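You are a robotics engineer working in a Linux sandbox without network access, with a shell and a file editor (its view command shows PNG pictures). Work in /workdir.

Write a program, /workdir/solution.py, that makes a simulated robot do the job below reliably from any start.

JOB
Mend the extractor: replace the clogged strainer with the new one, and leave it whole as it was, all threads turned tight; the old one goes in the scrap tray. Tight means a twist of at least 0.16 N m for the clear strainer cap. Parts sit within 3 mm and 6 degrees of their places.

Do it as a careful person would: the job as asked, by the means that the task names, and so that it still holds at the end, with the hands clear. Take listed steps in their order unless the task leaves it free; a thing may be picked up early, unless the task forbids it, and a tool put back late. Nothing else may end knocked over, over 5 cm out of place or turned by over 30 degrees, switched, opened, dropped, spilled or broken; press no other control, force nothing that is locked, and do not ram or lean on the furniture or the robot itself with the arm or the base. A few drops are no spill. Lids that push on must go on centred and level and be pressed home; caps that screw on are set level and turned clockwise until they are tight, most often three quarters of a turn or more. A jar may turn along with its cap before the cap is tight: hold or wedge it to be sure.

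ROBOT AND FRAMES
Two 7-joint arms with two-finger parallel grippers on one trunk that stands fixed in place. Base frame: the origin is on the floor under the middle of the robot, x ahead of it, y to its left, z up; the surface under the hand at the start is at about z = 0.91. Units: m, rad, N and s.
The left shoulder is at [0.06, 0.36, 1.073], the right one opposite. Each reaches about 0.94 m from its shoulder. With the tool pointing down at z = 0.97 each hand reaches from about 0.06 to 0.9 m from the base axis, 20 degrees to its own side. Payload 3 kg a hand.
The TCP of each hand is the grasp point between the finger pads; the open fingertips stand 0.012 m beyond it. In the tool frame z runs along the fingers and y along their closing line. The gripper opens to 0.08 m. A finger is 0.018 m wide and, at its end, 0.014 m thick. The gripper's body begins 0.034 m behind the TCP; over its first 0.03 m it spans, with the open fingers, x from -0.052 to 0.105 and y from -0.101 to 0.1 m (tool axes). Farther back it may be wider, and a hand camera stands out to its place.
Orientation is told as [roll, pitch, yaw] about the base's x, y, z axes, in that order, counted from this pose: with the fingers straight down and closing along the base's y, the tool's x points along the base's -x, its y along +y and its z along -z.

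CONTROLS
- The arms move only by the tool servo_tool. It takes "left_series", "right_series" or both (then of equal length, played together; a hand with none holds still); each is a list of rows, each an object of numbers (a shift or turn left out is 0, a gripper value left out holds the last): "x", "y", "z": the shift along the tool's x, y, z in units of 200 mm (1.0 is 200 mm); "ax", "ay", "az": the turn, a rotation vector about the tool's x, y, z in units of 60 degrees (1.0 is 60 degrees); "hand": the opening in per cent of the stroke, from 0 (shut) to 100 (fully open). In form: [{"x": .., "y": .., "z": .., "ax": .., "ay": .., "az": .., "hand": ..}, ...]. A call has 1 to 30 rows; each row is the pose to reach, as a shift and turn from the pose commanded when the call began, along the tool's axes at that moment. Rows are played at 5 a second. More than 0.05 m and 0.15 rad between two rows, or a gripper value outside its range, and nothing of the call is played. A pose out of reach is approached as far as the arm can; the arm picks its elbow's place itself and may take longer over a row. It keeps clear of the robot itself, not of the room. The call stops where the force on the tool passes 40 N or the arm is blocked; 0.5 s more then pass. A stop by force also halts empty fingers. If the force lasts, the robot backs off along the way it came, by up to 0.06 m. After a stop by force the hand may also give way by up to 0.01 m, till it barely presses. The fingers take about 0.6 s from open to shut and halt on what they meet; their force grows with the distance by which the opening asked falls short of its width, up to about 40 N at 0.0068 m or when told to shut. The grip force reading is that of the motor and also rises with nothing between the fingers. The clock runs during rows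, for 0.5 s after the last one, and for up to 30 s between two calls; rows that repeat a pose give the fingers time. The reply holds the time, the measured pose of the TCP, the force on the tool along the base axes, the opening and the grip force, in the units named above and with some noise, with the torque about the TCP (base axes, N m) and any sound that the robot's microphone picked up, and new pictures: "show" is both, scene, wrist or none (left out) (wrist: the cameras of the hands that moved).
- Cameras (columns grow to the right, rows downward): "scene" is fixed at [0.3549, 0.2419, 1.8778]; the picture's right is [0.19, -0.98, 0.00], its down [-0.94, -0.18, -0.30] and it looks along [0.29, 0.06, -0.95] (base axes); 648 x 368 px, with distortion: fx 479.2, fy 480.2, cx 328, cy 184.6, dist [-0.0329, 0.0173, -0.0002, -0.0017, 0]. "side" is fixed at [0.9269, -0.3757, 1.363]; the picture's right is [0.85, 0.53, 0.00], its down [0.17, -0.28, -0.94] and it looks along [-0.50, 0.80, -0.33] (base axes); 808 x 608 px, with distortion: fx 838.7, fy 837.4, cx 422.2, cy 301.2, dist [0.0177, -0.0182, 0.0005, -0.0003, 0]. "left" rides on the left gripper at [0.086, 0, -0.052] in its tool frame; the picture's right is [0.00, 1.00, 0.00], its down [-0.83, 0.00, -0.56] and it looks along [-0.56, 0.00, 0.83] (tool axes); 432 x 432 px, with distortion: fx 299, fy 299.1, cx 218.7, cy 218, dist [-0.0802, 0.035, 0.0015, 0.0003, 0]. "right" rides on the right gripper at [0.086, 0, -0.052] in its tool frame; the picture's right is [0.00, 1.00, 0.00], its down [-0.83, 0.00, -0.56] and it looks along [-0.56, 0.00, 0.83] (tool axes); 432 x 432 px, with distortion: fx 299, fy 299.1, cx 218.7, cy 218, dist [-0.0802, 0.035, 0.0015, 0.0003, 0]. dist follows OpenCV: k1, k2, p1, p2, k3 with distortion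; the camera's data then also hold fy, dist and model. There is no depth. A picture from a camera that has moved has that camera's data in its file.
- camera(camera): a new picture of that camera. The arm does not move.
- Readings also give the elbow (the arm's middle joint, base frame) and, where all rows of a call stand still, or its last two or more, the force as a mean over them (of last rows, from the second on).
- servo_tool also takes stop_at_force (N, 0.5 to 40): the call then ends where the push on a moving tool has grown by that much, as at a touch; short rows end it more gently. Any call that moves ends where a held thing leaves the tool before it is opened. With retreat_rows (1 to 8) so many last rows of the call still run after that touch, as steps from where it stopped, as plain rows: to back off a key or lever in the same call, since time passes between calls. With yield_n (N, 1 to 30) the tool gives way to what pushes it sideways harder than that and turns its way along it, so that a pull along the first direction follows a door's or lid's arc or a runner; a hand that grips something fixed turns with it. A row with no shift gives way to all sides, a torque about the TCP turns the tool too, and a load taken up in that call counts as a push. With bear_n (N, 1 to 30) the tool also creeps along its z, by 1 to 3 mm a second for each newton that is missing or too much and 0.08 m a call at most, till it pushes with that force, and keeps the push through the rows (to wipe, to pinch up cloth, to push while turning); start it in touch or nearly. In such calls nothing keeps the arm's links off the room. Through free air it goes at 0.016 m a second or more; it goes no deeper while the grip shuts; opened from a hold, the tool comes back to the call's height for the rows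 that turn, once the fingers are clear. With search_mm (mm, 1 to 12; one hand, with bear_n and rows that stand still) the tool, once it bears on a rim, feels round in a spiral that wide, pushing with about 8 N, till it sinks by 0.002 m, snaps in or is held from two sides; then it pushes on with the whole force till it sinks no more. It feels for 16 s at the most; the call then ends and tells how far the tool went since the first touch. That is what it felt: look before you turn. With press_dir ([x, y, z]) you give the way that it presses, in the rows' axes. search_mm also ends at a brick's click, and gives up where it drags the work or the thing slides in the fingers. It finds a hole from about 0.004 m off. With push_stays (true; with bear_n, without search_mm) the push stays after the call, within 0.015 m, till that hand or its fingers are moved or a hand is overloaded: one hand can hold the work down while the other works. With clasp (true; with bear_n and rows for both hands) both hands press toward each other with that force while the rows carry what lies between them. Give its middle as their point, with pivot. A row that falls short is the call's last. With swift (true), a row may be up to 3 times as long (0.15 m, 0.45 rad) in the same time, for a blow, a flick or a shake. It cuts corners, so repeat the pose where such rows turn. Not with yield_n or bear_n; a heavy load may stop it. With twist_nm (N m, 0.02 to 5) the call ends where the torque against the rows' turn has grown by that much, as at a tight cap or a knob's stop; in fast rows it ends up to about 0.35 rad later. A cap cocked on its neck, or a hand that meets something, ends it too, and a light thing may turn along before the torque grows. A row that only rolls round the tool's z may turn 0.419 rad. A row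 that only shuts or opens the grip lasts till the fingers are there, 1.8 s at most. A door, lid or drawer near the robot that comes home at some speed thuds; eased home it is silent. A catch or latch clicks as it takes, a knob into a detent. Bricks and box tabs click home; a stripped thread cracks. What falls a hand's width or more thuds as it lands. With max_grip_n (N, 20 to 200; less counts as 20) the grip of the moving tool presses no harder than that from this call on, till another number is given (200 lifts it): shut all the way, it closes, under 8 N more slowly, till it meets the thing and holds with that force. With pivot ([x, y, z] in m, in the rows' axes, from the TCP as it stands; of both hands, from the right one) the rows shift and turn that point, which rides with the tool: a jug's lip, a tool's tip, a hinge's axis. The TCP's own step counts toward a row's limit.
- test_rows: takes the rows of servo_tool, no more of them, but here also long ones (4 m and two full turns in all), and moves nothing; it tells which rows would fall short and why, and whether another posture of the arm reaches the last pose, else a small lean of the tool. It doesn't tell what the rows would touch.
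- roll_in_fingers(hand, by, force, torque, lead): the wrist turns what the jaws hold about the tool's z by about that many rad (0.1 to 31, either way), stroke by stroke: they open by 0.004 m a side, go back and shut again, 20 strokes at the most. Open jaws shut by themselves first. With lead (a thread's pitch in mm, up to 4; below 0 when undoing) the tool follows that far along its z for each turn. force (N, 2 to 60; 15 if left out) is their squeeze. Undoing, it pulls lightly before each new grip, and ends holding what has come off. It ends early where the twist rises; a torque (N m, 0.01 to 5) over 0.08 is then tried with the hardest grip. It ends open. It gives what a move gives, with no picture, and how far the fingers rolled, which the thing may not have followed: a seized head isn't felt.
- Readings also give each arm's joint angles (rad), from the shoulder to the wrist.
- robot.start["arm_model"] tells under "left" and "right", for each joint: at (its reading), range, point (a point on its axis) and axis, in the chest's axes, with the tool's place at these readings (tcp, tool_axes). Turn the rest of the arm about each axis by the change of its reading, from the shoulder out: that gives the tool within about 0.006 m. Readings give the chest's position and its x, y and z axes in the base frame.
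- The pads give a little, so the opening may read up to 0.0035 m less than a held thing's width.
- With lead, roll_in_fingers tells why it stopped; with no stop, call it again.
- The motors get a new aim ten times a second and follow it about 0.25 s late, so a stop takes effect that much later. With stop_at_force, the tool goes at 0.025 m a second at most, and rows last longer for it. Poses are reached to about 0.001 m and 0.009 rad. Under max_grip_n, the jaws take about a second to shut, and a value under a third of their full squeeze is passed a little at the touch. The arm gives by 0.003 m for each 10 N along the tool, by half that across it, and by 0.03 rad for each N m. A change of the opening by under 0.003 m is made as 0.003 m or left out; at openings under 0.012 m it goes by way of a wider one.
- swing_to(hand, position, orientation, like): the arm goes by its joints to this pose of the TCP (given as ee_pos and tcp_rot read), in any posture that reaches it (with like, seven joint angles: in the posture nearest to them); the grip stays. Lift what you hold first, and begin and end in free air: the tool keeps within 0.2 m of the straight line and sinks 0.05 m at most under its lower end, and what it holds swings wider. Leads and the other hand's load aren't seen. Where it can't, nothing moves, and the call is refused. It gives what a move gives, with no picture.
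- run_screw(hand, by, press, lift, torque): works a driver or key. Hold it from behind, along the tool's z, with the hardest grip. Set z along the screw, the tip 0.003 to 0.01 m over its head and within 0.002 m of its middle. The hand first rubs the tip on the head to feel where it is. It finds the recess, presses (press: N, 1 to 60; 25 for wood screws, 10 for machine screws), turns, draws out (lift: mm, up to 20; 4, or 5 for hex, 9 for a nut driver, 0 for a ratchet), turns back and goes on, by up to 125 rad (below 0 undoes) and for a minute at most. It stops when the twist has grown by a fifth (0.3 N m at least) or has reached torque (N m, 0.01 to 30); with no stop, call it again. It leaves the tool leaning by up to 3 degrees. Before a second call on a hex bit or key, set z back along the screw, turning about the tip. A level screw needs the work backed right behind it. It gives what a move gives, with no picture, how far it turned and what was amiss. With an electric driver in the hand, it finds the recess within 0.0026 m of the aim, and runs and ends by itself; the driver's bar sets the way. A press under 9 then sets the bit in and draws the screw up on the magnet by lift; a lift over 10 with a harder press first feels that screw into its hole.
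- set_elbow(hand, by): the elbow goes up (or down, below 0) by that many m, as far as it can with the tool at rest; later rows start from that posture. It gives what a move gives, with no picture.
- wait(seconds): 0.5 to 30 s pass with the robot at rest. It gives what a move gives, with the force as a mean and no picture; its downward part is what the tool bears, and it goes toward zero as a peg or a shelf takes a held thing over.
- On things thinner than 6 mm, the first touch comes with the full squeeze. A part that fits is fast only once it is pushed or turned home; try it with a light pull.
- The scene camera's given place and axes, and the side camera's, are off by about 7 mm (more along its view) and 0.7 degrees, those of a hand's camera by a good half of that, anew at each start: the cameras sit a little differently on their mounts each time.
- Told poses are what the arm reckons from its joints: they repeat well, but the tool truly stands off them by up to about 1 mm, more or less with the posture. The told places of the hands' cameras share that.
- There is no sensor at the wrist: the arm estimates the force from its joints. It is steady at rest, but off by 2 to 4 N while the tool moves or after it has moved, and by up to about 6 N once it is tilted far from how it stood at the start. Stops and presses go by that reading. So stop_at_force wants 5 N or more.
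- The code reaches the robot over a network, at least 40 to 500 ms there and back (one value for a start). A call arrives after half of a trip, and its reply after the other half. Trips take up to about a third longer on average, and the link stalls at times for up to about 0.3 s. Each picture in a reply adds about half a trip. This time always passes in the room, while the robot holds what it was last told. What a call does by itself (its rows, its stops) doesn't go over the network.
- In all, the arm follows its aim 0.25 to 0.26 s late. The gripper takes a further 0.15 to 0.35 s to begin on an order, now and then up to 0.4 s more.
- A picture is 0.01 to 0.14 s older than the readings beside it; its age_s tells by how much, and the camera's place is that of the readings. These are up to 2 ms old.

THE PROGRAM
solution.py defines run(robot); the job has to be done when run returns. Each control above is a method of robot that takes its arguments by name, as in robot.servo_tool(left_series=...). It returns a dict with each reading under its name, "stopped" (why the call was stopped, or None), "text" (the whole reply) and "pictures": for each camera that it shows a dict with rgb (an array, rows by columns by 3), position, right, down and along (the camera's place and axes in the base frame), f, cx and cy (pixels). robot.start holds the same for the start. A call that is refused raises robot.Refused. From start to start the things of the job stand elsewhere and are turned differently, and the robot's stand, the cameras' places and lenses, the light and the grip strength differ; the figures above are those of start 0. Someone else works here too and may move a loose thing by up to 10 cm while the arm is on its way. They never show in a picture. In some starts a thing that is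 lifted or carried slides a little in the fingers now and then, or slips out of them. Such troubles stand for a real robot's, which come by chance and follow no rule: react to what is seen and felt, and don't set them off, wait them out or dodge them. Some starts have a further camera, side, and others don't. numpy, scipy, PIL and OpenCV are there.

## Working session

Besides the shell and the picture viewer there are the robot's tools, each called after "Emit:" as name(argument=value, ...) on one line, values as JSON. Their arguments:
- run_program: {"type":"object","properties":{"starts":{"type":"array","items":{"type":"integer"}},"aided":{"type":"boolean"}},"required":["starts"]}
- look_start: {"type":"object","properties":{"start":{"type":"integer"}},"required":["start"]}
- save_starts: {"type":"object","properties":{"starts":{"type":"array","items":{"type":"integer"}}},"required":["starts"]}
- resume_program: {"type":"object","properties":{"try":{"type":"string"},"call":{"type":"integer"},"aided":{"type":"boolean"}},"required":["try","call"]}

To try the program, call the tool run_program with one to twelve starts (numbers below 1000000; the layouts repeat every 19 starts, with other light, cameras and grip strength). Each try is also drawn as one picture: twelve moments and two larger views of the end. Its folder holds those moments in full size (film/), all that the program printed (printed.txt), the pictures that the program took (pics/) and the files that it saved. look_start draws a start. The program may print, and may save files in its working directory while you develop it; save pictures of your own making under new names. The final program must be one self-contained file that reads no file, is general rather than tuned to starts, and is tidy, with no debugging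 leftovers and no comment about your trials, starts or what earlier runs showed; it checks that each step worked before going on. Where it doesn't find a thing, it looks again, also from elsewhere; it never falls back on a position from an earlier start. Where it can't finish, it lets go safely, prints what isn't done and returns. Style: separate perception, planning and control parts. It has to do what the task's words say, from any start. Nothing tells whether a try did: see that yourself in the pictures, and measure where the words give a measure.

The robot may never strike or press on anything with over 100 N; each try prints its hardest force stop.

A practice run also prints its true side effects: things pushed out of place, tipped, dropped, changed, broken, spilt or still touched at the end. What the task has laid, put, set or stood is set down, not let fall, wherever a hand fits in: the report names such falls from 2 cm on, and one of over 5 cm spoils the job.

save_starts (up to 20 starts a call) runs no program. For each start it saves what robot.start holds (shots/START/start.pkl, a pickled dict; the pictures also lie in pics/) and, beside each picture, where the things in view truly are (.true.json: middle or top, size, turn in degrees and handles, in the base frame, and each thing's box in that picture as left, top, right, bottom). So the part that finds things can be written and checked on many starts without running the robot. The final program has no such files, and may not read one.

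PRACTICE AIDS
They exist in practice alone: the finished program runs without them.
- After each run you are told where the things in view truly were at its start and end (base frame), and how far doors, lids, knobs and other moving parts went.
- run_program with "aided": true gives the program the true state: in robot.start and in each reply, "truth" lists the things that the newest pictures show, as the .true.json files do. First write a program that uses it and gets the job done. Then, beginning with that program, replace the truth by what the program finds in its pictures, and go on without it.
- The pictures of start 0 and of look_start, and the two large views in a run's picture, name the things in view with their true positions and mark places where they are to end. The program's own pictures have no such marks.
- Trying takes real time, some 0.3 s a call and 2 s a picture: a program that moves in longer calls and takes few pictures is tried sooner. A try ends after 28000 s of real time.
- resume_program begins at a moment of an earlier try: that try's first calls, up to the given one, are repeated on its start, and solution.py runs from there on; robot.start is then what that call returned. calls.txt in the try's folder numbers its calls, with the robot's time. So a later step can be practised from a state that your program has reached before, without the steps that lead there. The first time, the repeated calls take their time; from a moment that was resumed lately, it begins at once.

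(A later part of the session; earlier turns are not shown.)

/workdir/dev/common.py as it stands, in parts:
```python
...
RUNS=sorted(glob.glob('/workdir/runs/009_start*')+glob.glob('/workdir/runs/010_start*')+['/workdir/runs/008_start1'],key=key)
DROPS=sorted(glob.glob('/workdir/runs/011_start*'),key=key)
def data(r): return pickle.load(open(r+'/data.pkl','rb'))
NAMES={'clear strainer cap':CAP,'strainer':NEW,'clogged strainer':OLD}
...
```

```bash
cd /workdir && cat src/p2_outline.py src/p3_scene.py
```

```text
@dataclass(frozen=True)
class Part:
    """A round part. Heights count from its foot; a tone tells whether a section looks brighter (+1) or
    darker (-1) than what is round it, or may look either way (0)."""
    name: str
    height: float
    radius: float
    sections: tuple          # radius, from height, to height, tone
    discs: tuple = ()        # radius, height, tone: circles that show through a clear wall
    grip_depth: float = 0.01
    grip_force: float = 25.0


CAP = Part("cap", 0.050, 0.025, ((0.0253, 0.0, 0.0148, -1), (0.0250, 0.0148, 0.050, 1)),
           discs=((0.0202, 0.0485, 1),), grip_depth=0.013, grip_force=200.0)
NEW = Part("new strainer", 0.056, 0.0135, ((0.0133, 0.0, 0.045, 1), (0.0136, 0.045, 0.056, 2)))
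OLD = Part("clogged strainer", 0.056, 0.0135, ((0.0136, 0.0, 0.045, 0), (0.0136, 0.045, 0.056, 0)))
FLANGE = Part("flange", 0.010, 0.027, ((0.0269, 0.0, 0.010, -1),))
CLOSED = Part("flange with cap", 0.060, 0.027, ((0.0269, 0.0, 0.0100, -1), (0.0253, 0.0100, 0.0248, -1),
                                                (0.0250, 0.0248, 0.060, 1)), discs=((0.0202, 0.0585, 1),))


def outline(part, centres, axes, eye, n):
    """Points on the edges of a part as seen from `eye`, for many poses at once.

    Gives points, their tangents, the side that counts as outside, weights and the inside's tone."""
    axis = axes[:, None]
    foot = centres[:, None] - axis * part.height / 2
    eye_height = ((eye - foot) * axis).sum(-1, keepdims=True)
    sideways = eye - foot - eye_height * axis + 1e-7
    front = unit(sideways)
    beside = np.cross(axis, front)
    distance = np.linalg.norm(sideways, axis=-1, keepdims=True)
    steps = ((np.arange(n) + 0.5) / n).astype(centres.dtype)[None, :, None]
    pieces = []

    def add(points, tangents, outside, length, tone):
        shape = points.shape
        pieces.append((points, np.broadcast_to(tangents, shape), np.broadcast_to(outside, shape),
                       np.broadcast_to(length / n, shape[:2] + (1,))[..., 0], np.full(n, np.sign(tone))))

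    def arc(radius, height, start, end, outside, tone, weight=1.0):
        angle = start + (end - start) * steps
        radial = np.cos(angle) * front + np.sin(angle) * beside
        add(foot + height * axis + radius * radial, np.cross(axis, radial), radial if outside is None else outside,
            weight * radius * (end - start), tone)

    def limb_angle(radius):
        return np.arccos(np.minimum(radius / distance, 1))

    for radius, low, high, tone in part.sections:
        limb = limb_angle(radius)
        for side in (1, -1):
            radial = np.cos(limb) * front + side * np.sin(limb) * beside
            seen = np.minimum(distance / np.hypot(distance, eye_height - low), limb)
            add(foot + (low + (high - low) * steps) * axis + radius * radial, axis, radial, (high - low) * seen, tone)
    for section, height, sign in ((part.sections[0], 0.0, -1), (part.sections[-1], part.height, 1)):
        limb = limb_angle(section[0])
        faces_eye = sign * (eye_height - height) > 0
        arc(section[0], height, np.where(faces_eye, limb, -limb), np.where(faces_eye, 2 * np.pi - limb, limb),
            sign * axis, section[3])
    for lower, upper in zip(part.sections, part.sections[1:]):
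        if lower[3] != upper[3] or lower[3] == 0:
            limb = limb_angle(lower[0])
            arc(lower[0], upper[1], -limb, limb, axis, lower[3] - upper[3], 1.0 if part.discs else 0.4)
    for radius, height, tone in part.discs:
        seen = np.clip((eye_height - height) / np.hypot(distance, eye_height - height), 0, 1)
        arc(radius, height, 0.5 * np.pi, 1.5 * np.pi, None, tone, seen)
    points, tangents, outside, weights = (np.concatenate([piece[i] for piece in pieces], 1) for i in range(4))
    return points, tangents, outside, weights, np.concatenate([piece[4] for piece in pieces])


def edges_in_view(view, part, centres, axes, n):
    """The outline in the picture: pixels, outward normals, weights and tones."""
    points, tangents, outside, weights, tones = outline(part, centres, axes, view.position, n)
    across = np.cross(points - view.position, tangents)
    across *= np.sign((across * outside).sum(-1, keepdims=True))
    return view.project(points), unit(across @ view.axes[:, :2]), weights, tones


def gradients(view, blur):
    """Gradients of log brightness and of two colour ratios, as contrast across an edge."""
    if blur not in view.cache:
        red, green, blue = cv2.split(np.log(cv2.GaussianBlur(view.rgb.astype(np.float32), (0, 0), 0.6) + 20))
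        colour = cv2.merge([(red + green + blue) / 3, 0.6 * (red - green), 0.6 * (green - blue)])
        colour = cv2.GaussianBlur(colour, (0, 0), blur)
        scale = np.hypot(blur, 1.1) * np.sqrt(2 * np.pi) / 8
        view.cache[blur] = (cv2.Sobel(colour, -1, 1, 0, scale=scale), cv2.Sobel(colour, -1, 0, 1, scale=scale))
    return view.cache[blur]


def edge_response(view, pixels, normals, tones, blur):
    """Contrast across the expected edges, and how well the picture agrees with them (0 to 1)."""
    gx, gy = (sample(image, pixels) for image in gradients(view, blur))
    across = gx * normals[..., :1] + gy * normals[..., 1:]
    bright = np.where(tones == 0, across[..., 0], np.maximum(-tones * across[..., 0], 0))
    contrast = bright ** 2 + across[..., 1] ** 2 + across[..., 2] ** 2
    agreement = contrast / ((gx * gx + gy * gy).sum(-1) + 0.05 ** 2)
    return np.sqrt(contrast), agreement ** 2


def score_poses(views, part, centres, axes, blur=1.0, n=12):
    """How much of each pose's outline the pictures show (0 to 1)."""
    scores = np.zeros(len(centres))
    for start in range(0, len(centres), 4000):
        chunk = slice(start, start + 4000)
        for view in views:
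            pixels, normals, weights, tones = edges_in_view(view, part, centres[chunk], axes[chunk], n)
            agreement = edge_response(view, pixels, normals, tones, blur)[1]
            seen = weights * view.inside(pixels)
            scores[chunk] += (agreement * seen).sum(1) / np.maximum(seen.sum(1), 0.8 * weights.sum(1))
    return scores / len(views)


def measure_edges(view, part, centre, axis, reach, n=24):
    """The picture's edges within `reach` pixels of the outline: pixels, normals and weights."""
    pixels, normals, weights, tones = edges_in_view(view, part, centre[None], axis[None], n)
    pixels, normals, weights = pixels[0], normals[0], weights[0]
    shifts = np.arange(-reach, reach + 0.01, 0.25)
    line = pixels[:, None] + normals[:, None] * shifts[:, None]
    contrast, agreement = edge_response(view, line, normals[:, None], tones[:, None], 0.8)
    contrast = ndimage.gaussian_filter1d(contrast, 1.5, axis=1, mode="nearest")
    peak = np.zeros(contrast.shape, bool)
    peak[:, 1:-1] = (contrast[:, 1:-1] > contrast[:, :-2]) & (contrast[:, 1:-1] >= contrast[:, 2:])
    merit = peak * agreement * np.sqrt(contrast) * np.exp(-0.5 * (shifts / (0.7 * reach)) ** 2)
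    best, rows = merit.argmax(1), np.arange(len(pixels))
    weights = weights / weights.mean() * (peak * agreement)[rows, best] * view.inside(pixels)
    return line[rows, best], normals, np.sqrt(weights)


def refine_pose(views, part, pose_of, sigmas, reaches=(5, 3, 2)):
    """Fits the outline to the pictures' edges. `pose_of` maps parameters, which have a prior of
    0 +- `sigmas`, to a centre and an axis."""
    sigmas = np.array(sigmas)
    x = np.zeros(len(sigmas))
    for reach in reaches:
        edges = [measure_edges(view, part, *pose_of(x * sigmas), reach) for view in views]

        def misfit(x):
            centre, axis = pose_of(x * sigmas)
            gaps = []
            for view, (pixels, normals, weights) in zip(views, edges):
                model = view.project(outline(part, centre[None], axis[None], view.position, 24)[0][0])
                gap = ((model - pixels) * normals).sum(1)
                gaps.append(weights * gap / (1 + (gap / (0.3 * reach)) ** 2) ** 0.25)
            return np.concatenate(gaps + [x])

        x = least_squares(misfit, x, loss="cauchy", f_scale=0.4 * reach, max_nfev=12).x
    return pose_of(x * sigmas)
def channels(view):
    return cv2.split(cv2.GaussianBlur(view.rgb.astype(np.float32), (0, 0), 1.0))


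def teal_mask(view):
    red, green, blue = channels(view)
    return ((green + blue > 2.9 * red + 10) & (blue > 0.85 * green) & (blue < 1.55 * green)).astype(np.float32)


def red_mask(view):
    red, green, blue = channels(view)
    return ((red > 1.75 * green + 5) & (red > 1.75 * blue + 5)).astype(np.float32)


def rectangle_border(half, step):
    along, across = span(half[0], step), span(half[1], step)
    return np.vstack([lattice(along, [-half[1], half[1]]), lattice([-half[0], half[0]], across)])


def at_height(xy, height):
    return np.concatenate([xy, np.broadcast_to(np.asarray(height)[..., None], xy.shape[:-1] + (1,))], -1)


def extractor_pattern():
    """Groups of points that are teal (+) or not (-); of a point at several heights one must be not."""
    deck = lattice(np.arange(-0.036, 0.041, 0.0126), span(0.054, 0.012))
    deck = deck[np.linalg.norm(deck, axis=1) > 0.031]
    flange = 0.021 * heading(np.arange(0, 6.2, 0.4))[:, :2]
    lid = lattice(span(0.028, 0.028), span(0.042, 0.021)) + [TANK_MIDDLE, 0]
    around = rectangle_border(BODY_HALF + 0.006, 0.015) + [BODY_MIDDLE, 0]
    return (1.0, deck, [DECK]), (-0.35, flange, [DECK + 0.008]), (-0.3, lid, [TANK_TOP]), (-0.6, around, [0.005, DECK])


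def tray_pattern():
    rim = np.vstack([rectangle_border(TRAY_HALF - 0.005, 0.012), lattice(span(0.03, 0.03), span(0.025, 0.025))])
    return (1.0, rim, [TRAY_RIM]), (-1.0, rectangle_border(TRAY_HALF + 0.004, 0.012), [0.0, TRAY_RIM])


def match_pattern(view, mask, pattern, poses, counter):
    """Scores rows of x, y, yaw by how well the pattern's points agree with the mask."""
    score = np.zeros(len(poses))
    c, s = np.cos(poses[:, 2:]), np.sin(poses[:, 2:])
    for weight, points, heights in pattern:
        xy = np.stack([poses[:, :1] + c * points[:, 0] - s * points[:, 1],
                       poses[:, 1:2] + s * points[:, 0] + c * points[:, 1]], -1)
        values = []
        for height in heights:
            pixels = view.project(at_height(xy, counter + height))
            values.append(np.where(view.inside(pixels, 0), sample(mask, pixels), 0.5))
        score += weight * np.min(values, 0).mean(1)
    return score


def find_footprint(view, mask, pattern, counter, height, turn):
    """The best match of a pattern near the mask's biggest patches: (score, Footprint or None)."""
    count, labels, stats, middles = cv2.connectedComponentsWithStats(
        cv2.morphologyEx(mask.astype(np.uint8), cv2.MORPH_CLOSE, np.ones((7, 7))))
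    mask = cv2.GaussianBlur(mask, (0, 0), 1.5)
    best = (0.0, None)
    for label in 1 + np.argsort(-stats[1:, cv2.CC_STAT_AREA])[:3]:
        middle = view.on_level(middles[label], counter + height)[0]
        area = stats[label, cv2.CC_STAT_AREA] * (np.linalg.norm(middle - view.position) / view.focal[0]) ** 2
        if not 0.0015 < area < 0.06 or middle[0] < 0.1 or np.linalg.norm(middle[:2]) > 1.3:
            continue
        poses = lattice(span(0.08, 0.01), span(0.08, 0.01), np.arange(0, turn, 0.2)) + [*middle[:2], 0]
        for step in (0.004, 0.0015, None):
            scores = match_pattern(view, mask, pattern, poses, counter)
            pose = poses[scores.argmax()]
            if step:
                poses = pose + lattice(span(3 * step, step), span(3 * step, step), span(54 * step, 18 * step))
        if scores.max() > best[0]:
            best = (scores.max(), Footprint(pose[:2], pose[2]))
    return best


def find_extractor(views, counter):
    """The extractor's footprint, with its origin on the neck's axis and its x toward the tank, or None."""
    score, found = max((find_footprint(view, teal_mask(view), extractor_pattern(), counter, 0.055, 2 * np.pi)
                        for view in views), key=lambda match: match[0])
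    return found if score > MIN_EXTRACTOR_SCORE else None


def find_tray(views, counter):
    score, found = max((find_footprint(view, red_mask(view), tray_pattern(), counter, 0.015, np.pi)
                        for view in views), key=lambda match: match[0])
    return found if score > MIN_TRAY_SCORE else None


def counter_mask(view):
    """The biggest smooth grey patch in the picture, and its colour."""
    gx, gy = gradients(view, 2.0)
    red, green, blue = (np.log(channel + 5) for channel in channels(view))
    colour = np.dstack([(red + green + blue) / 3, red - green, green - blue])
    grey = (np.abs(colour[..., 1] - 0.05) < 0.2) & (np.abs(colour[..., 2] - 0.04) < 0.2)
    smooth = (grey & ((gx * gx + gy * gy).sum(-1) < 0.085 ** 2)).astype(np.uint8)
    count, labels, stats, _ = cv2.connectedComponentsWithStats(cv2.erode(smooth, np.ones((5, 5))), connectivity=4)
    if count < 2:
        return smooth > 0, np.zeros(3)
    patch = labels == 1 + stats[1:, cv2.CC_STAT_AREA].argmax()
    return cv2.dilate(patch.astype(np.uint8), np.ones((5, 5))) > 0, np.median(colour[patch], axis=0)


def bare_counter(views, around, counter):
    """Points of the counter that the overviews show bare, and the bare radius round each."""
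    step = 0.004
    offsets = span(0.45, step)
    points = at_height(lattice(offsets, offsets) + around, counter)
    bare = np.zeros(len(points), bool)
    for view in views:
        pixels = view.project(points)
        bare |= view.inside(pixels) & (sample(counter_mask(view)[0].astype(np.float32), pixels) > 0.5)
    specks, count = ndimage.label(~bare.reshape(len(offsets), -1))
    bare = (np.bincount(specks.ravel()) < 8)[specks] | (specks == 0)
    room = ndimage.distance_transform_edt(bare).ravel() * step
    return points[room > 0, :2], room[room > 0]
```

```bash
cd /workdir && cat dev/base.py dev/aid1.py dev/common.py
```

```text
import numpy as np, cv2, pickle
from scipy.spatial.transform import Rotation as Rot
np.set_printoptions(precision=4,suppress=True,linewidth=200)
R0=np.diag([-1.,1,-1])
def rot(yaw=0,pitch=0,roll=0): return Rot.from_euler('xyz',[roll,pitch,yaw]).as_matrix()@R0
class Arm:
    def __init__(s,robot,side):
        s.r=robot; s.side=side; s.last=robot.start; s.truth={}; s.note(robot.start)
    def note(s,rep):
        s.last={**s.last,**rep}
        tr=rep.get('truth') or []
        if isinstance(tr,dict): tr=tr.get('things',[])
        for t in tr: s.truth[t['name']]=t
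        return rep
    def g(s,k): return np.array(s.last[s.side+'_'+k])
    @property
    def p(s): return s.g('ee_pos')
    @property
    def R(s):
        r=s.g('tcp_rot'); return rot(r[2],r[1],r[0])
    def log(s,tag=''):
        print(tag,'t',s.last['clock'],'p',s.p,'rot',s.g('tcp_rot'),'F',s.g('contact_force'),'T',s.g('ft_torque'),'w',s.g('gripper_width'),'g',s.g('grasp_force'),'stop',s.last['stopped'])
    def extra(s):
        keys=('clock','left_','right_','chest')
        t=[l for l in s.last['text'].split('\n') if not l.startswith(keys)]
        if t: print('   TEXT',t)
    def servo(s,rows,**k):
        return s.note(s.r.servo_tool(**{s.side+'_series':rows},**k))
    def rel(s,d=(0,0,0),rv=(0,0,0),hand=None,step=0.04,turn=0.14,n=None,hold=0,**k):
        d=np.array(d,float); rv=np.array(rv,float)
        n=n or int(max(1,np.ceil(np.linalg.norm(d)/step),np.ceil(np.linalg.norm(rv)/turn)))
        rows=[]
        for i in list(range(1,n+1))+[n]*hold:
            a=d*i/n/0.2; b=rv*i/n/np.radians(60)
            row=dict(x=a[0],y=a[1],z=a[2],ax=b[0],ay=b[1],az=b[2])
            if hand is not None: row['hand']=hand/0.08*100
            rows.append({k_:float(v) for k_,v in row.items()})
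        return s.servo(rows,**k)
    def go(s,p,R=None,fix=1,**k):
        R=s.R if R is None else R
        for i in range(fix+1):
            d=s.R.T@(np.array(p)-s.p); rv=Rot.from_matrix(s.R.T@R).as_rotvec()
            if i and np.linalg.norm(d)<0.0003 and np.linalg.norm(rv)<0.004: break
            s.rel(d,rv,**k)
            if s.last['stopped']: break
        return s.last
    def grip(s,w,**k): return s.rel(hand=w,hold=2,**k)
    def pic(s,c=None): return s.note(s.r.camera(camera=c or s.side))['pictures'][c or s.side]
def T(p,R):
    M=np.eye(4); M[:3,:3]=R; M[:3,3]=p; return M
def grid(xs,ys,zs): return np.array(np.meshgrid(xs,ys,zs)).reshape(3,-1).T
def hand_points(w):
    P=[grid(np.linspace(-.033,.033,5),np.linspace(-.102,.102,15),[-.034,-.1]),grid(np.linspace(-.054,.107,12),[-.025,0,.025],[-.036,-.08])]
    for s in (1,-1):
        P.append(grid([-.009,.009],s*(w/2+np.array([0,.014])),[.012,-.008])); P.append(grid([-.011,.011],s*(w/2+np.array([.008,.028])),[-.025]))
    return np.vstack(P)
def clear(P,boxes):
    best=1
    for c,yaw,half,top in boxes:
        q=(P[:,:2]-c[:2])@np.array([[np.cos(yaw),-np.sin(yaw)],[np.sin(yaw),np.cos(yaw)]])
        d=np.c_[np.abs(q)-half,P[:,2]-top]
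        best=min(best,(np.linalg.norm(np.maximum(d,0),axis=1)+np.minimum(d.max(1),0)).min())
    return best
class Job:
    def __init__(s,robot):
        s.r=robot; s.L=Arm(robot,'left'); s.data=[]; s.prev={}
    def shot(s,tag,c='left'):
        L=s.L; p=L.pic(c)
        s.data.append(dict(tag=tag,cam=c,pic=p,truth={t['name']:t for t in L.last['truth']},known=dict(L.truth),p=L.p,R=L.R,w=float(L.g('gripper_width'))))
        msg=[]
        for k in ('strainer','clogged strainer','clear strainer cap','extractor','scrap'):
            t=L.truth.get(k)
            if t:
                v=(t.get('centre',t.get('top')),t.get('tilt'))
                if k not in s.prev or np.abs(np.array(v[0])-s.prev[k][0]).max()>0.0015 or v[1]!=s.prev[k][1]:
                    msg.append('%s %s tilt %s rel %s'%(k,v[0],v[1],(1000*L.R.T@(v[0]-L.p)).round(0))); s.prev[k]=v
        print('%-10s t %.0f w %.4f'%(tag,L.last['clock'],L.g('gripper_width')),'; '.join(msg),flush=True)
    def pos(s,k):
        t=s.L.truth[k]; return np.array(t.get('centre',t.get('top')))
    def boxes(s):
        c=s.c; return [(c+[0,.043,0],0,np.array([.06,.085]),.985),(c+[0,.083,0],0,np.array([.051,.037]),1.018),(c,0,np.array([.027,.027]),1.011),(s.c0+[0,1.17,0],0,np.array([2,1.]),3)]
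    def yaw_for(s,p,w):
        H=hand_points(w); best=None
        for y in np.arange(-1.8,1.81,0.1):
            v=min(clear(H@rot(y).T+p,s.boxes()),0.02)-0.002*abs(y-0.2)
            if best is None or v>best[0]: best=(v,y)
        return best[1]
    def go(s,*a,**k):
        s.L.go(*a,**k)
        if s.L.last['stopped']: s.L.log('STOP'); s.L.extra()
    def pick(s,name,dz,w,force,yaw=None):
        L=s.L
        for i in range(4):
            p=s.pos(name); g=p+[0,0,dz]; y=s.yaw_for(g,w) if yaw is None else yaw
            s.go([*L.p[:2],max(L.p[2],1.075)],fix=0); s.go([*g[:2],max(1.075,g[2]+.04)],rot(y),hand=w); s.shot('hover')
            if np.linalg.norm(s.pos(name)-p)>0.004: continue
            if g[2]<1: 
                s.go(g+[0,0,.04]); s.shot('near')
                if np.linalg.norm(s.pos(name)-p)>0.004: continue
            if L.truth[name]['tilt']>10: raise RuntimeError('lying')
            s.go(g,step=.02); s.shot('around')
            if np.linalg.norm(s.pos(name)-p)>0.004: continue
            L.grip(0,max_grip_n=force); L.grip(0); s.shot('gripped'); return
    def held(s,tag):
        s.shot(tag)
        if s.L.g('gripper_width')<0.015:
            s.L.extra(); s.go(s.L.p*[1,1,0]+[0,0,1.15],hand=.08); s.shot('lost'); s.shot('lost','scene'); raise RuntimeError('lost')
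    def off(s,name): return s.pos(name)-s.L.p
    def lower(s,d):
        s.L.rel([0,0,d],stop_at_force=6,step=0.002); s.L.log('touch') if 0 else print('   touch',s.L.p,bool(s.L.last['stopped']))
    def main(s):
        L=s.L; Rr=Arm(s.r,'right'); CAP='clear strainer cap'
        Rr.go([0.38,-0.25,1.25],fix=0); L.note(Rr.last); s.shot('scene','scene')
        s.c0=s.pos(CAP)*[1,1,0]; s.c=s.c0
        s.go([s.c[0]-.13,s.c[1]-.14,1.27],rot(0,0.3),fix=0); s.shot('over')
        s.go([s.c[0]-.03,s.c[1]-.16,1.2],rot(0,0.45),fix=0); s.shot('over')
        s.c=s.pos(CAP)*[1,1,0]
        for d,yaw,pit,ro in (([0,0,1.13],-1.3,0,0),([-.01,-0.01,1.10],-0.6,0,0),([-.03,-.05,1.16],0,-0.15,0.3),([0.02,0,1.12],0,0.35,0),([0,-.01,1.15],0.9,0,0),([0,0,1.13],1.84,0,0),([0,0,1.085],1.3,0,0)):
            s.go(s.c+d,rot(yaw,pit,ro),fix=0,hold=1); s.shot('calib')
        s.c=s.pos(CAP)*[1,1,0]; c=s.c
        s.pick(CAP,0.012,0.075,200,yaw=-1.2)
        for k in range(8):
            L.rel([0,0,-2.7/6.283*.004],[0,0,-2.7],turn=0.14); z=L.p[2]; F=L.g('contact_force')
            L.rel([0,0,-.003],hold=1); print('undo',k,'F',F,'rise',round(L.p[2]-z,4),L.g('contact_force'))
            if L.p[2]-z>0.0022: break
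            L.rel([0,0,.003]); L.grip(.066); s.go([*c[:2],z],rot(-1.2)); L.grip(0)
        s.go([*L.p[:2],1.10],step=.015,fix=0); s.held('lifted')
        spots=[c+[dx,dy,0] for dx in np.arange(-.15,.16,.02) for dy in np.arange(-.42,0,.02) if np.hypot(dx,dy)>.125]
        spots=[q for q in spots if np.linalg.norm(q[:2]-s.pos('scrap')[:2])>.13 and np.linalg.norm(q[:2]-s.pos('strainer')[:2])>.1 and np.hypot(q[0]-.06,q[1]-.36)<.75]
        k=min(spots,key=lambda q:np.linalg.norm(q-c)); y=s.yaw_for(k+[0,0,.947],.075)
        s.go(k+[0,0,1.10],rot(y),fix=0); s.held('carried')
        s.go(k+[0,0,.935+.012]-s.off(CAP)*[0,0,1],fix=0); s.held('low'); s.lower(.025); L.grip(.075); s.shot('released')
        s.go(k+[0,0,1.0],fix=0); s.shot('left')
        s.pick('clogged strainer',.018,.055,25,yaw=0.2)
        s.go([*L.p[:2],1.09],step=.015,fix=0); s.held('lifted')
        for i in range(3):
            t=s.pos('scrap'); y=s.yaw_for(t+[0,0,.046],.05)
            s.go([*t[:2],1.09],rot(y),fix=0); s.held('carried')
            if np.linalg.norm(s.pos('scrap')-t)<.01: break
        s.go(t+[0,0,.028+.012]-s.off('clogged strainer'),fix=0); s.held('low'); s.lower(.025); L.grip(.05); s.shot('released')
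        s.go([*t[:2],1.03],fix=0); s.shot('left')
        s.go(c+[0,0,1.09],rot(0.2)) if s.go([*t[:2],1.09],fix=0) is None else 0; s.shot('socket')
        s.pick('strainer',.018,.055,25)
        s.go([*L.p[:2],1.09],fix=0); s.held('lifted')
        s.go(c+[0,0,1.09],rot(0.2),fix=0); s.held('carried')
        s.go(c+[0,0,1.013+.034]-s.off('strainer'),fix=2); s.held('above'); s.lower(.045); s.shot('inserted'); L.grip(.05); s.go(c+[0,0,1.08],fix=0); s.shot('left')
        s.pick(CAP,.012,.075,200)
        s.go([*L.p[:2],1.10],fix=0); s.held('lifted')
        s.go(c+[0,0,1.10],rot(1.5),fix=0); s.held('carried')
        s.go(c+[0,0,1.045]-s.off(CAP),fix=2,step=.015); s.held('above'); s.lower(.025); s.shot('seated')
        L.rel(rv=[0,0,2.7],bear_n=5); s.shot('started'); print(L.g('contact_force'))
        for k in range(12):
            if L.g('tcp_rot')[2]<-0.5:
                z=L.p[2]; L.grip(.066); s.go([*c[:2],z],rot(1.5)); L.grip(0)
            a=L.g('tcp_rot')[2]+1.2
            L.rel([0,0,a/6.283*.004],[0,0,a],twist_nm=.35,turn=.1); st=bool(L.last['stopped']); print('do',k,L.p[2],L.g('tcp_rot')[2],L.g('contact_force'),L.g('ft_torque')[2],st,s.L.truth[CAP]['yaw'])
            if st:
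                tz=[]
                for i in range(8):
                    L.rel(rv=[0,0,.02],hold=1); tz.append((float(L.g('ft_torque')[2]),float(L.g('tcp_rot')[2]),s.L.truth[CAP]['yaw']))
                    if tz[-1][0]>.55: break
                print(tz)
                if tz[-1][0]>.55: break
        L.grip(.075); s.go(c+[0,0,1.13],fix=0); s.shot('end'); s.shot('end','scene')
def run(robot):
    import sys; sys.stdout=open('log.txt','w')
    j=Job(robot)
    try: j.main()
    except RuntimeError as e: print('ABORT',e)
    finally: sys.stdout.flush(); pickle.dump(j.data,open('data.pkl','wb'))
import pickle,glob,sys,time
MIN_EXTRACTOR_SCORE=MIN_TRAY_SCORE=0
for f in sorted(glob.glob('/workdir/src/p[0-5]*.py')): exec(compile(open(f).read(),f,'exec'))
np.set_printoptions(precision=2,suppress=True,linewidth=200)
key=lambda s:int(s.split('start')[1])
RUNS=sorted(glob.glob('/workdir/runs/009_start*')+glob.glob('/workdir/runs/010_start*')+['/workdir/runs/008_start1'],key=key)
DROPS=sorted(glob.glob('/workdir/runs/011_start*'),key=key)
def data(r): return pickle.load(open(r+'/data.pkl','rb'))
NAMES={'clear strainer cap':CAP,'strainer':NEW,'clogged strainer':OLD}
def draw(v,part,c,a,im=None,S=3,col=(0,255,0)):
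    if im is None: im=cv2.resize(v.rgb,None,fx=S,fy=S,interpolation=cv2.INTER_CUBIC)
    px,nm,w,t=edges_in_view(v,part,c[None],a[None],20)
    for p,ww in zip(px[0],w[0]):
        if ww>0: cv2.circle(im,tuple(np.round((p+.5)*S-.5).astype(int).tolist()),1,col,-1)
    return im
```

```bash
cd /workdir && cat dev/cal1.py dev/t_scene.py
```

```text
from common import *
def plan(v,c,z,half,res):
    g=np.arange(-half,half,res); P=np.stack(np.meshgrid(c[0]+g,c[1]+g,[z]),-1)[:,:,0]
    px=v.project(P); return sample(v.rgb,px),px,v.inside(px)
def tracks(views,c):
    sift=cv2.SIFT_create(contrastThreshold=0.015); F=[]
    for v in views:
        im,px,ins=plan(v,c,0.985,0.2,0.0006)
        ok=(ins&((px[...,1]<280))).astype(np.uint8); ok=cv2.erode(ok,np.ones((15,15)))
        k,d=sift.detectAndCompute(cv2.cvtColor(im,cv2.COLOR_RGB2GRAY),ok)
        keep=[i for i,q in enumerate(k) if q.size<14]
        uv=np.array([k[i].pt for i in keep])-0.25
        P=np.c_[c[0]-.2+uv[:,0]*.0006,c[1]-.2+uv[:,1]*.0006,np.full(len(uv),.985)]
        F.append((v.project(P),d[keep],np.array([k[i].angle for i in keep])))
    M=[]
    for i in range(len(views)):
        for j in range(i):
            for m in cv2.BFMatcher().knnMatch(F[i][1],F[j][1],k=2):
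                if m[0].distance<.75*m[1].distance and abs((F[i][2][m[0].queryIdx]-F[j][2][m[0].trainIdx]+180)%360-180)<20:
                    M.append((i,j,*F[i][0][m[0].queryIdx],*F[j][0][m[0].trainIdx]))
    return np.unique(np.array(M),axis=0)
def solve(views,M):
    I,J=M[:,0].astype(int),M[:,1].astype(int)
    for v in views: v.correct(np.zeros(6))
    la=np.array([views[i].rays(m[2:4])[0]@views[i].axes for i,m in zip(I,M)]); lb=np.array([views[j].rays(m[4:6])[0]@views[j].axes for j,m in zip(J,M)])
    def geo(x):
        for v in views: v.correct(x)
        A=np.array([v.axes for v in views]); P=np.array([v.position for v in views])
        a=np.einsum('nij,nj->ni',A[I],la); b=np.einsum('nij,nj->ni',A[J],lb); d=P[J]-P[I]
        n=np.cross(a,b); nn=(n*n).sum(1); s=(np.cross(d,b)*n).sum(1)/nn; t=(np.cross(d,a)*n).sum(1)/nn
        return (d*n).sum(1)/np.sqrt(nn)/np.hypot(s,t)*300,P[I]+a*s[:,None]
    x=np.zeros(6)
    for sc in (4,1,.4):
        x=least_squares(lambda x:np.r_[geo(x)[0],x/np.array([.004]*3+[.008]*3)*.3],x,loss='cauchy',f_scale=sc,x_scale=[.004]*3+[.008]*3).x
    return x,geo(x)
if __name__=='__main__':
  out={}
  for r in RUNS:
    D=data(r); c=np.array(D[0]['known']['clear strainer cap']['centre'])
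    V=[View(e['pic']) for e in D if e['tag'] in('calib',)]+[View(D[10]['pic'])]
    t=time.time(); M=tracks(V,c); x,(res,P)=solve(V,M); g=np.abs(res)<1
    deck=g&(np.abs(P[:,2]-.985)<.006)&(np.abs(P[:,0]-c[0]+.045)<.01)
    xa,_=solve(V,M[::2]); xb,_=solve(V,M[1::2]); out[r]=x
    print(r[-10:],len(M),g.sum(),deck.sum(),'rms %.2f'%res[g].std(),x[:3]*1e3,np.degrees(x[3:]),'deck %.4f'%np.median(P[deck,2]),'split',(xa-xb)[:3]*1e3,'%.1fs'%(time.time()-t))
  pickle.dump(out,open('cal1.pkl','wb'))
from common import *
cal=pickle.load(open('cal1.pkl','rb'))
def ex(v,c):
    s,f=find_footprint(v,teal_mask(v),extractor_pattern(),.91,.055,2*np.pi)
    return '%.2f'%s+('' if f is None else '/%2.0f/%3.0f'%(1e3*np.linalg.norm(f.xy-c[:2]),np.degrees(f.yaw)-90))
def tr(v,t):
    s,f=find_footprint(v,red_mask(v),tray_pattern(),.91,.015,np.pi)
    return '%.2f'%s+('' if f is None else '/%2.0f/%3.0f'%(1e3*np.linalg.norm(f.xy-t['top'][:2]),(np.degrees(f.yaw)-t['yaw']+90)%180-90))
ims=[]
for r in RUNS:
    D=data(r); c=np.array(D[0]['known']['clear strainer cap']['centre']); t=D[0]['known']['scrap']; t0=time.time()
    O=[View(e['pic']) for e in D[1:3]]; car=[e for e in D if e['tag']=='carried']
    print(r[-5:],'ex',ex(View(D[0]['pic']),c),ex(O[0],c),ex(O[1],c),ex(View(car[-1]['pic'],cal[r]),c),'| tray',tr(View(D[0]['pic']),t),tr(O[0],t),tr(O[1],t),tr(View(car[min(1,len(car)-1)]['pic'],cal[r]),t),'%.1fs'%(time.time()-t0),counter_mask(O[0])[1])
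    P,room=bare_counter(O,c[:2],.91); im=np.zeros((226,226,3),np.uint8); ij=np.round((c[:2]+.45-P)/.004).astype(int).clip(0,225)
    im[ij[:,0],ij[:,1]]=np.where(room[:,None]>.06,[0,200,0],[90,90,90]); ims.append(im[40:190,50:])
ims.append(ims[0]*0)
cv2.imwrite('../v/a.png',np.vstack([np.hstack(ims[k:k+6]) for k in range(0,24,6)]))
```

```bash
cd /workdir && cat mt.py && cat > dev/show.py <<'E'
from common import *
r=sys.argv[1]; D=data(r); sel=[int(i) for i in sys.argv[2].split(',')] if len(sys.argv)>2 else range(len(D))
ims=[]
for i in sel:
    e=D[i]; im=cv2.resize(e['pic']['rgb'],(324,324))[...,::-1].copy(); cv2.putText(im,'%d %s'%(i,e['tag']),(5,20),0,.6,(0,0,255),2); ims.append(im)
while len(ims)%6: ims.append(ims[0]*0)
cv2.imwrite('/workdir/v/a.png',np.vstack([np.hstack(ims[k:k+6]) for k in range(0,len(ims),6)]))
print([(i,e['tag']) for i,e in enumerate(D)])
E
cd dev && python3 show.py ../runs/008_start1 1,2,3,5,9,10,11,12,13,14,15,16,17,18,19,20,21,22,23,24,25,26,27,28,29,30,31,32,33,34
```

```text
import sys,cv2,numpy as np
# usage: mt.py out cols scale files...
out,cols,sc=sys.argv[1],int(sys.argv[2]),float(sys.argv[3])
ims=[]
for f in sys.argv[4:]:
    im=cv2.imread(f); im=cv2.resize(im,None,fx=sc,fy=sc,interpolation=cv2.INTER_CUBIC if sc>1 else cv2.INTER_AREA)
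    cv2.putText(im,'/'.join(f.split('/')[-3::2])[-28:],(5,16),0,0.5,(0,255,255),1); ims.append(im)
h=max(i.shape[0] for i in ims); w=max(i.shape[1] for i in ims)
ims=[cv2.copyMakeBorder(i,0,h-i.shape[0],0,w-i.shape[1],0) for i in ims]
while len(ims)%cols: ims.append(ims[0]*0)
cv2.imwrite(out,np.vstack([np.hstack(ims[k:k+cols]) for k in range(0,len(ims),cols)]))
[(0, 'scene'), (1, 'over'), (2, 'over'), (3, 'calib'), (4, 'calib'), (5, 'calib'), (6, 'calib'), (7, 'calib'), (8, 'calib'), (9, 'calib'), (10, 'hover'), (11, 'around'), (12, 'gripped'), (13, 'lifted'), (14, 'carried'), (15, 'low'), (16, 'released'), (17, 'left'), (18, 'hover'), (19, 'around'), (20, 'gripped'), (21, 'lifted'), (22, 'carried'), (23, 'low'), (24, 'released'), (25, 'left'), (26, 'socket'), (27, 'hover'), (28, 'near'), (29, 'around'), (30, 'gripped'), (31, 'lifted'), (32, 'carried'), (33, 'above'), (34, 'inserted'), (35, 'left'), (36, 'hover'), (37, 'near'), (38, 'around'), (39, 'gripped'), (40, 'lifted'), (41, 'carried'), (42, 'above'), (43, 'seated'), (44, 'started'), (45, 'end'), (46, 'end')]
```

View /workdir/v/a.png

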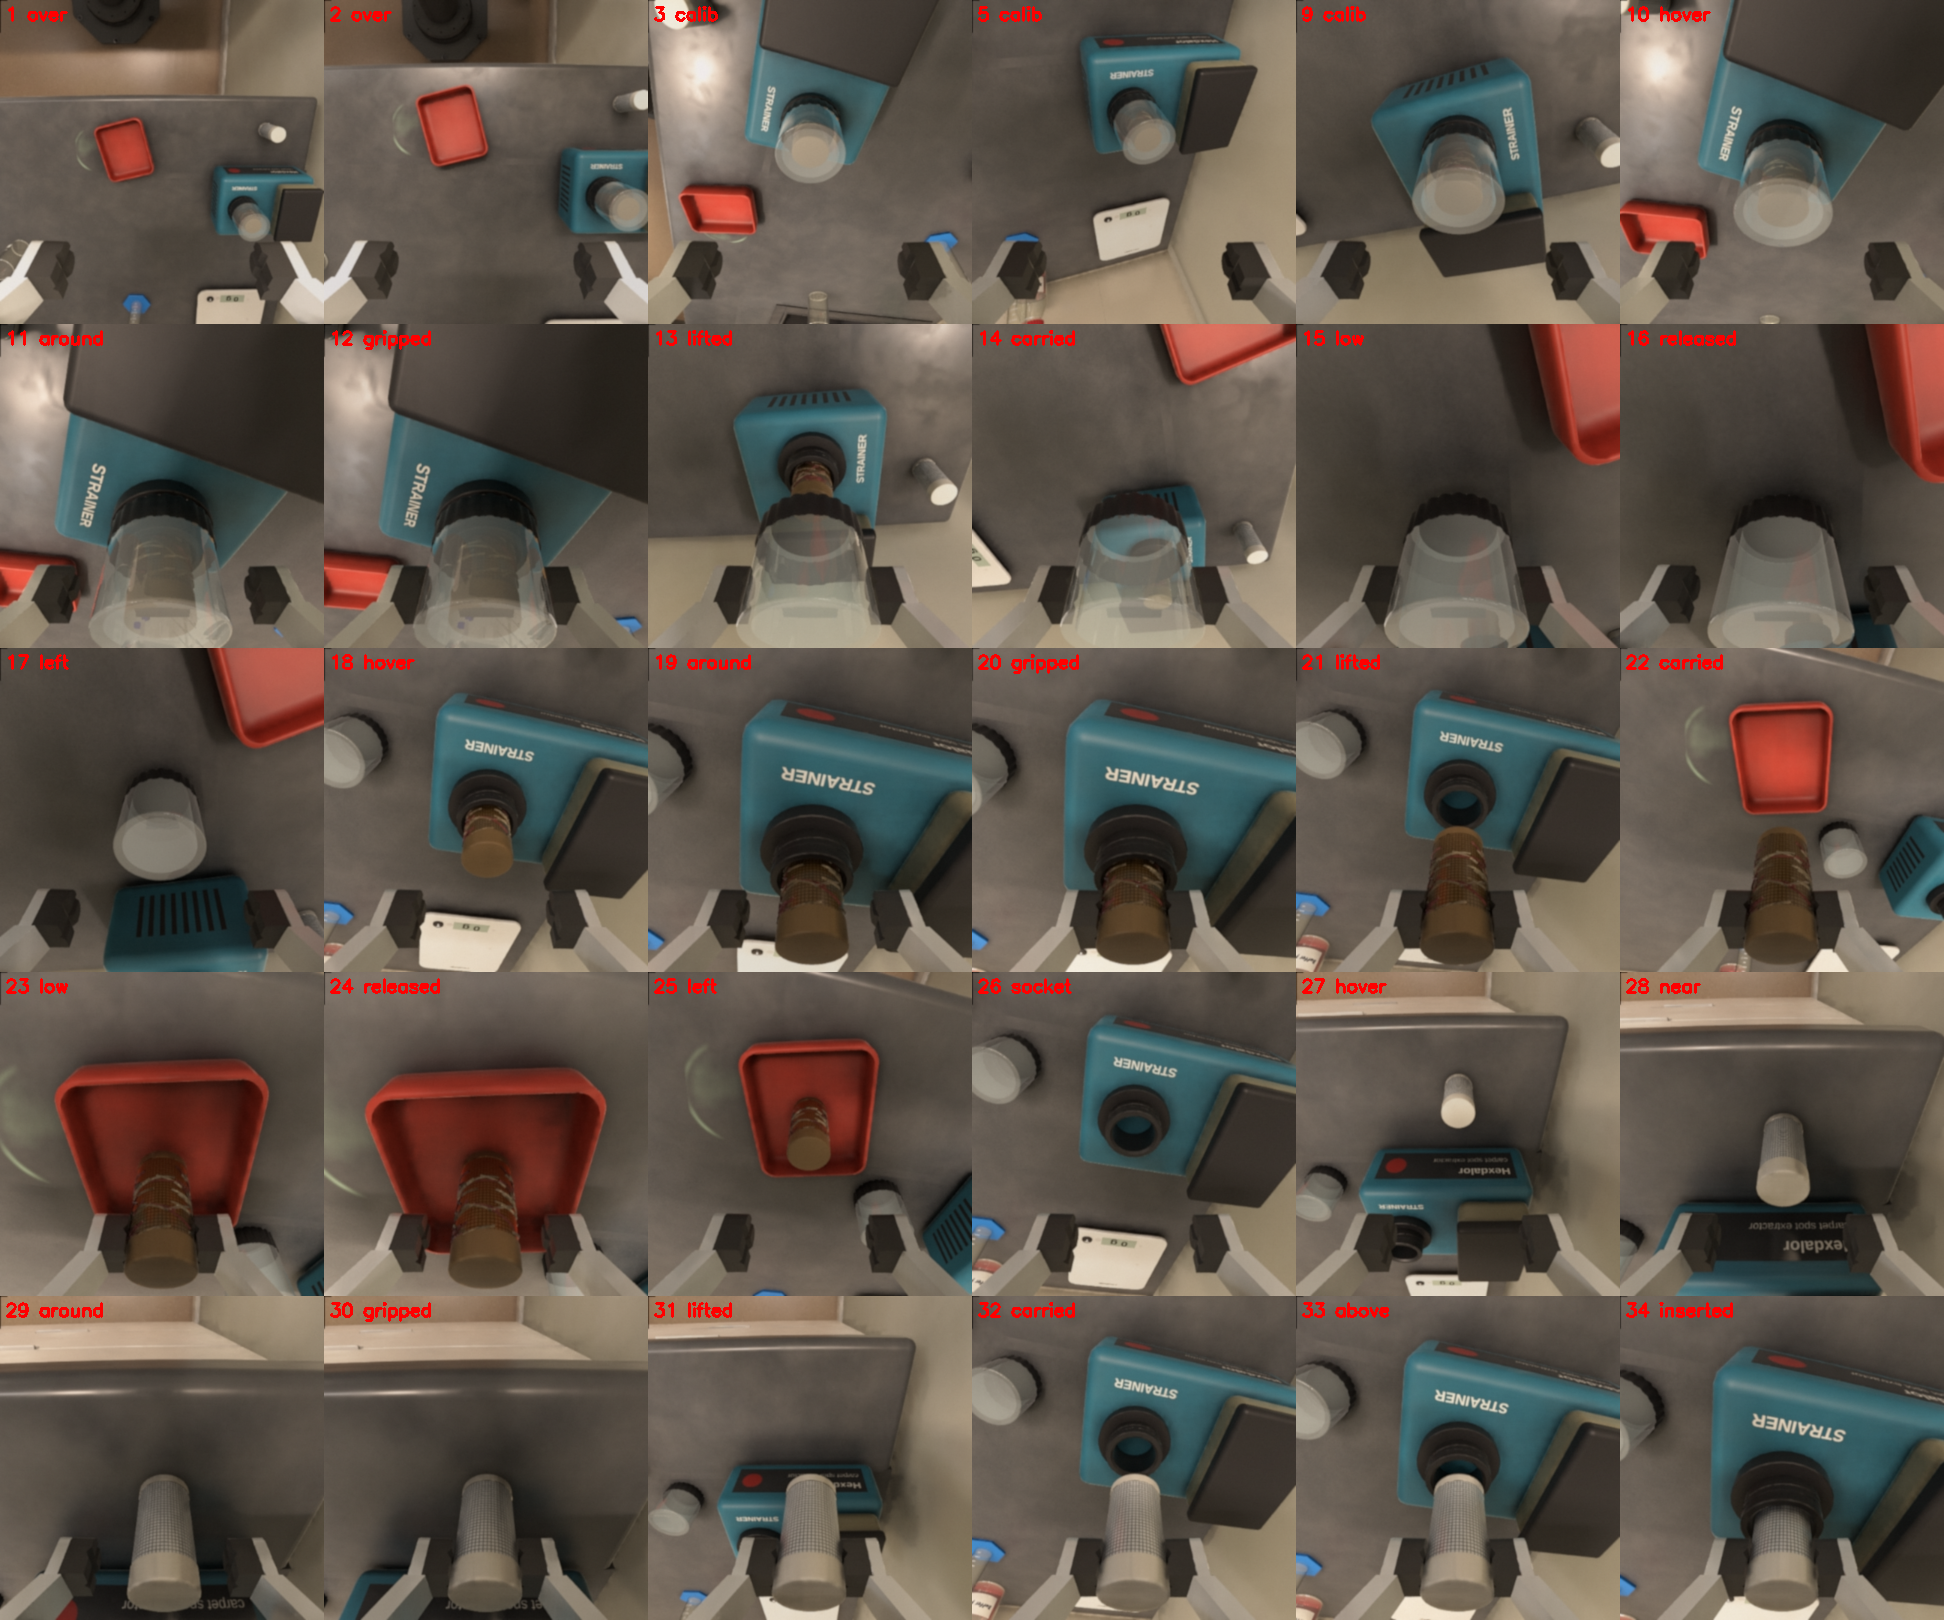

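View /workdir/start0/pics/000_scene.png

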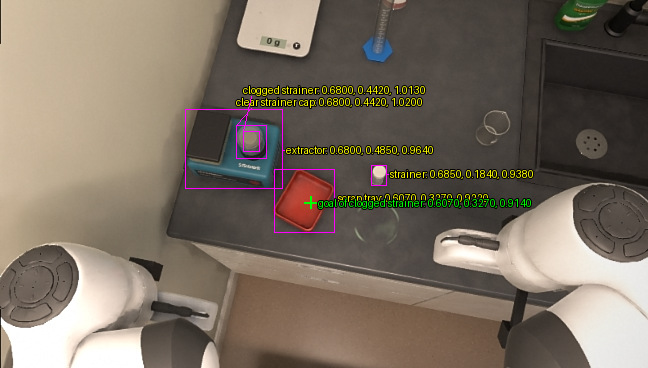

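```bash
cd /workdir && cat > dev/pos.py <<'E'
from common import *
np.set_printoptions(precision=3,suppress=True)
for r in RUNS[:19]:
    D=data(r); K=D[0]['known']; c=np.array(K['clear strainer cap']['centre'])
    print(r[-7:],c[:2],'new',np.array(K['strainer']['centre'])[:2]-c[:2],'tray',np.array(K['scrap']['top'])[:2]-c[:2],K['scrap']['yaw'],'ex',K['extractor'].get('yaw'),[k for k in K if k not in NAMES and k not in('scrap','extractor')])
print(K['strainer'],K['extractor'])
D=data(DROPS[0]); print([e['tag'] for e in D]); print(D[-1]['known']['strainer'])
print(D[3]['pic'].keys())
E
cd dev && python3 pos.py; cat drop1.py; cat ../runs/011_start*/log.txt | grep -i -E "at:|over" | head -40
```

```text
_start1 [0.68  0.392] new [-0.131  0.056] tray [-0.093 -0.215] 14.0 ex -90.0 ['scrap tray']
_start2 [0.63  0.392] new [-0.148 -0.001] tray [ 0.015 -0.137] -90.0 ex -90.0 ['scrap tray', 'dirty beaker']
class Drop(Job):
    def look(s,name):
        s.go([s.c[0]-.13,s.c[1]-.14,1.27],rot(0,0.3),fix=0,hand=.08); s.shot('over')
        s.go([s.c[0]-.03,s.c[1]-.16,1.2],rot(0,0.45),fix=0); s.shot('over')
        p=s.pos(name); print(name,s.L.truth[name])
        if p[2]<.85: return
        for y in (0,1.3):
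            s.go([p[0],min(p[1],s.c[1]+.02),max(1.1,p[2]+.09)],rot(y),fix=0,hold=1); s.shot('at:'+name)
    def main(s):
        L=s.L; Rr=Arm(s.r,'right'); CAP='clear strainer cap'
        rng=np.random.default_rng(int(L.p[0]*1e4))
        Rr.go([0.38,-0.25,1.25],fix=0); L.note(Rr.last); s.shot('scene','scene')
        print(s.r.test_rows(left_series=[dict(x=-1.0),dict(x=-4.0)]))
        print({k:v for k,v in s.r.test_rows(left_series=[dict(az=-1.0),dict(az=-2.9)]).items()})
        print({k:v for k,v in s.r.test_rows(left_series=[dict(x=-0.3,ay=0.5)]).items()})
        s.c0=s.pos(CAP)*[1,1,0]; s.c=s.c0; c=s.c
        s.go([s.c[0]-.13,s.c[1]-.14,1.27],rot(0,0.3),fix=0); s.shot('over')
        for d,yaw,pit,ro in (([0,0,1.13],-1.3,0,0),([-.01,-0.01,1.10],-0.6,0,0),([-.03,-.05,1.16],0,-0.15,0.3),([0.02,0,1.12],0,0.35,0),([0,-.01,1.15],0.9,0,0),([0,0,1.13],1.84,0,0),([0,0,1.085],1.3,0,0)):
            s.go(s.c+d,rot(yaw,pit,ro),fix=0,hold=1); s.shot('calib')
        s.pick(CAP,0.012,0.075,200,yaw=-1.2)
        for k in range(8):
            L.rel([0,0,-2.7/6.283*.004],[0,0,-2.7],turn=0.14); z=L.p[2]
            L.rel([0,0,-.003],hold=1)
            if L.p[2]-z>0.0022: break
            L.rel([0,0,.003]); L.grip(.066); s.go([*c[:2],z],rot(-1.2)); L.grip(0)
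        for name,dz in ((CAP,0),('clogged strainer',.018),('strainer',.018)):
            if name!=CAP:
                if name=='clogged strainer' and np.linalg.norm((s.pos(CAP)-c)[:2])<.07: continue
                if s.L.truth[name]['tilt']>8: continue
                s.pick(name,dz,.055,25)
            s.go([*L.p[:2],1.10],step=.015,fix=0)
            q=c+[rng.uniform(-.06,.08),rng.uniform(-.2,-.03),rng.uniform(1.09,1.1)]
            s.go(q,rot(rng.uniform(-1,1),rng.choice([0,.3,.7])),fix=0); s.shot('carried'); L.grip(.08); L.extra(); L.note(s.r.wait(seconds=1.5)); L.extra()
            s.look(name)
        s.shot('end','scene')
def run(robot):
    import sys; sys.stdout=open('log.txt','w')
    j=Drop(robot)
    try: j.main()
    except RuntimeError as e: print('ABORT',e)
    finally: sys.stdout.flush(); pickle.dump(j.data,open('data.pkl','wb'))
over       t 5 w 0.0800 
hover      t 30 w 0.0749 
over       t 117 w 0.0796 clear strainer cap [0.56, 0.451, 0.935] tilt 90 rel [-108.  148.  318.]
over       t 120 w 0.0796 
at:clear strainer cap t 123 w 0.0796 
at:clear strainer cap t 127 w 0.0796 
hover      t 131 w 0.0546 
over       t 150 w 0.0800 clogged strainer [0.709, 0.405, 1.013] tilt 0 rel [-228.  103.  199.]
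over       t 152 w 0.0800 
at:clogged strainer t 154 w 0.0800 
at:clogged strainer t 157 w 0.0800 
hover      t 162 w 0.0554 
over       t 183 w 0.0796 strainer [0.683, 0.243, 0.924] tilt 90 rel [-231.  -59.  291.]
over       t 185 w 0.0796 
at:strainer t 187 w 0.0796 
at:strainer t 190 w 0.0796 
over       t 5 w 0.0801 extractor [0.73, 0.435, 0.964] tilt 0 rel [-215.  182.  255.]
hover      t 27 w 0.0750 
over       t 110 w 0.0796 clear strainer cap [0.963, 0.362, 0.935] tilt 90 rel [-444.  110.  216.]
over       t 111 w 0.0796 
at:clear strainer cap t 112 w 0.0796 
at:clear strainer cap t 113 w 0.0796 
hover      t 117 w 0.0546 
over       t 132 w 0.0796 clogged strainer [0.708, 0.223, 0.928] tilt 90 rel [-205.  -30.  295.]
over       t 134 w 0.0796 
at:clogged strainer t 136 w 0.0796 
at:clogged strainer t 139 w 0.0796 
hover      t 143 w 0.0548 
over       t 160 w 0.0801 strainer [0.85, 0.102, 0.924] tilt 90 rel [-339. -152.  257.]
over       t 162 w 0.0801 
at:strainer t 163 w 0.0801 
at:strainer t 164 w 0.0801 
over       t 5 w 0.0801 extractor [0.63, 0.435, 0.964] tilt 0 rel [-216.  183.  255.]
hover      t 29 w 0.0750 
over       t 116 w 0.0796 clear strainer cap [0.508, 0.302, 0.935] tilt 180 rel [-104.   51.  319.]; scrap [0.506, 0.196, 0.914] tilt None rel [-108.  -55.  340.]
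over       t 118 w 0.0796 
at:clear strainer cap t 120 w 0.0796 
at:clear strainer cap t 123 w 0.0796 
hover      t 127 w 0.0546 
over       t 144 w 0.0797 clogged strainer [0.703, 0.339, 0.924] tilt 90 rel [-296.   88.  270.]Traceback (most recent call last):
  File "/workdir/dev/pos.py", line 5, in <module>
    print(r[-7:],c[:2],'new',np.array(K['strainer']['centre'])[:2]-c[:2],'tray',np.array(K['scrap']['top'])[:2]-c[:2],K['scrap']['yaw'],'ex',K['extractor'].get('yaw'),[k for k in K if k not in NAMES and k not in('scrap','extractor')])
                                                                                                                                             ~^^^^^^^^^^^^^
KeyError: 'extractor'
```

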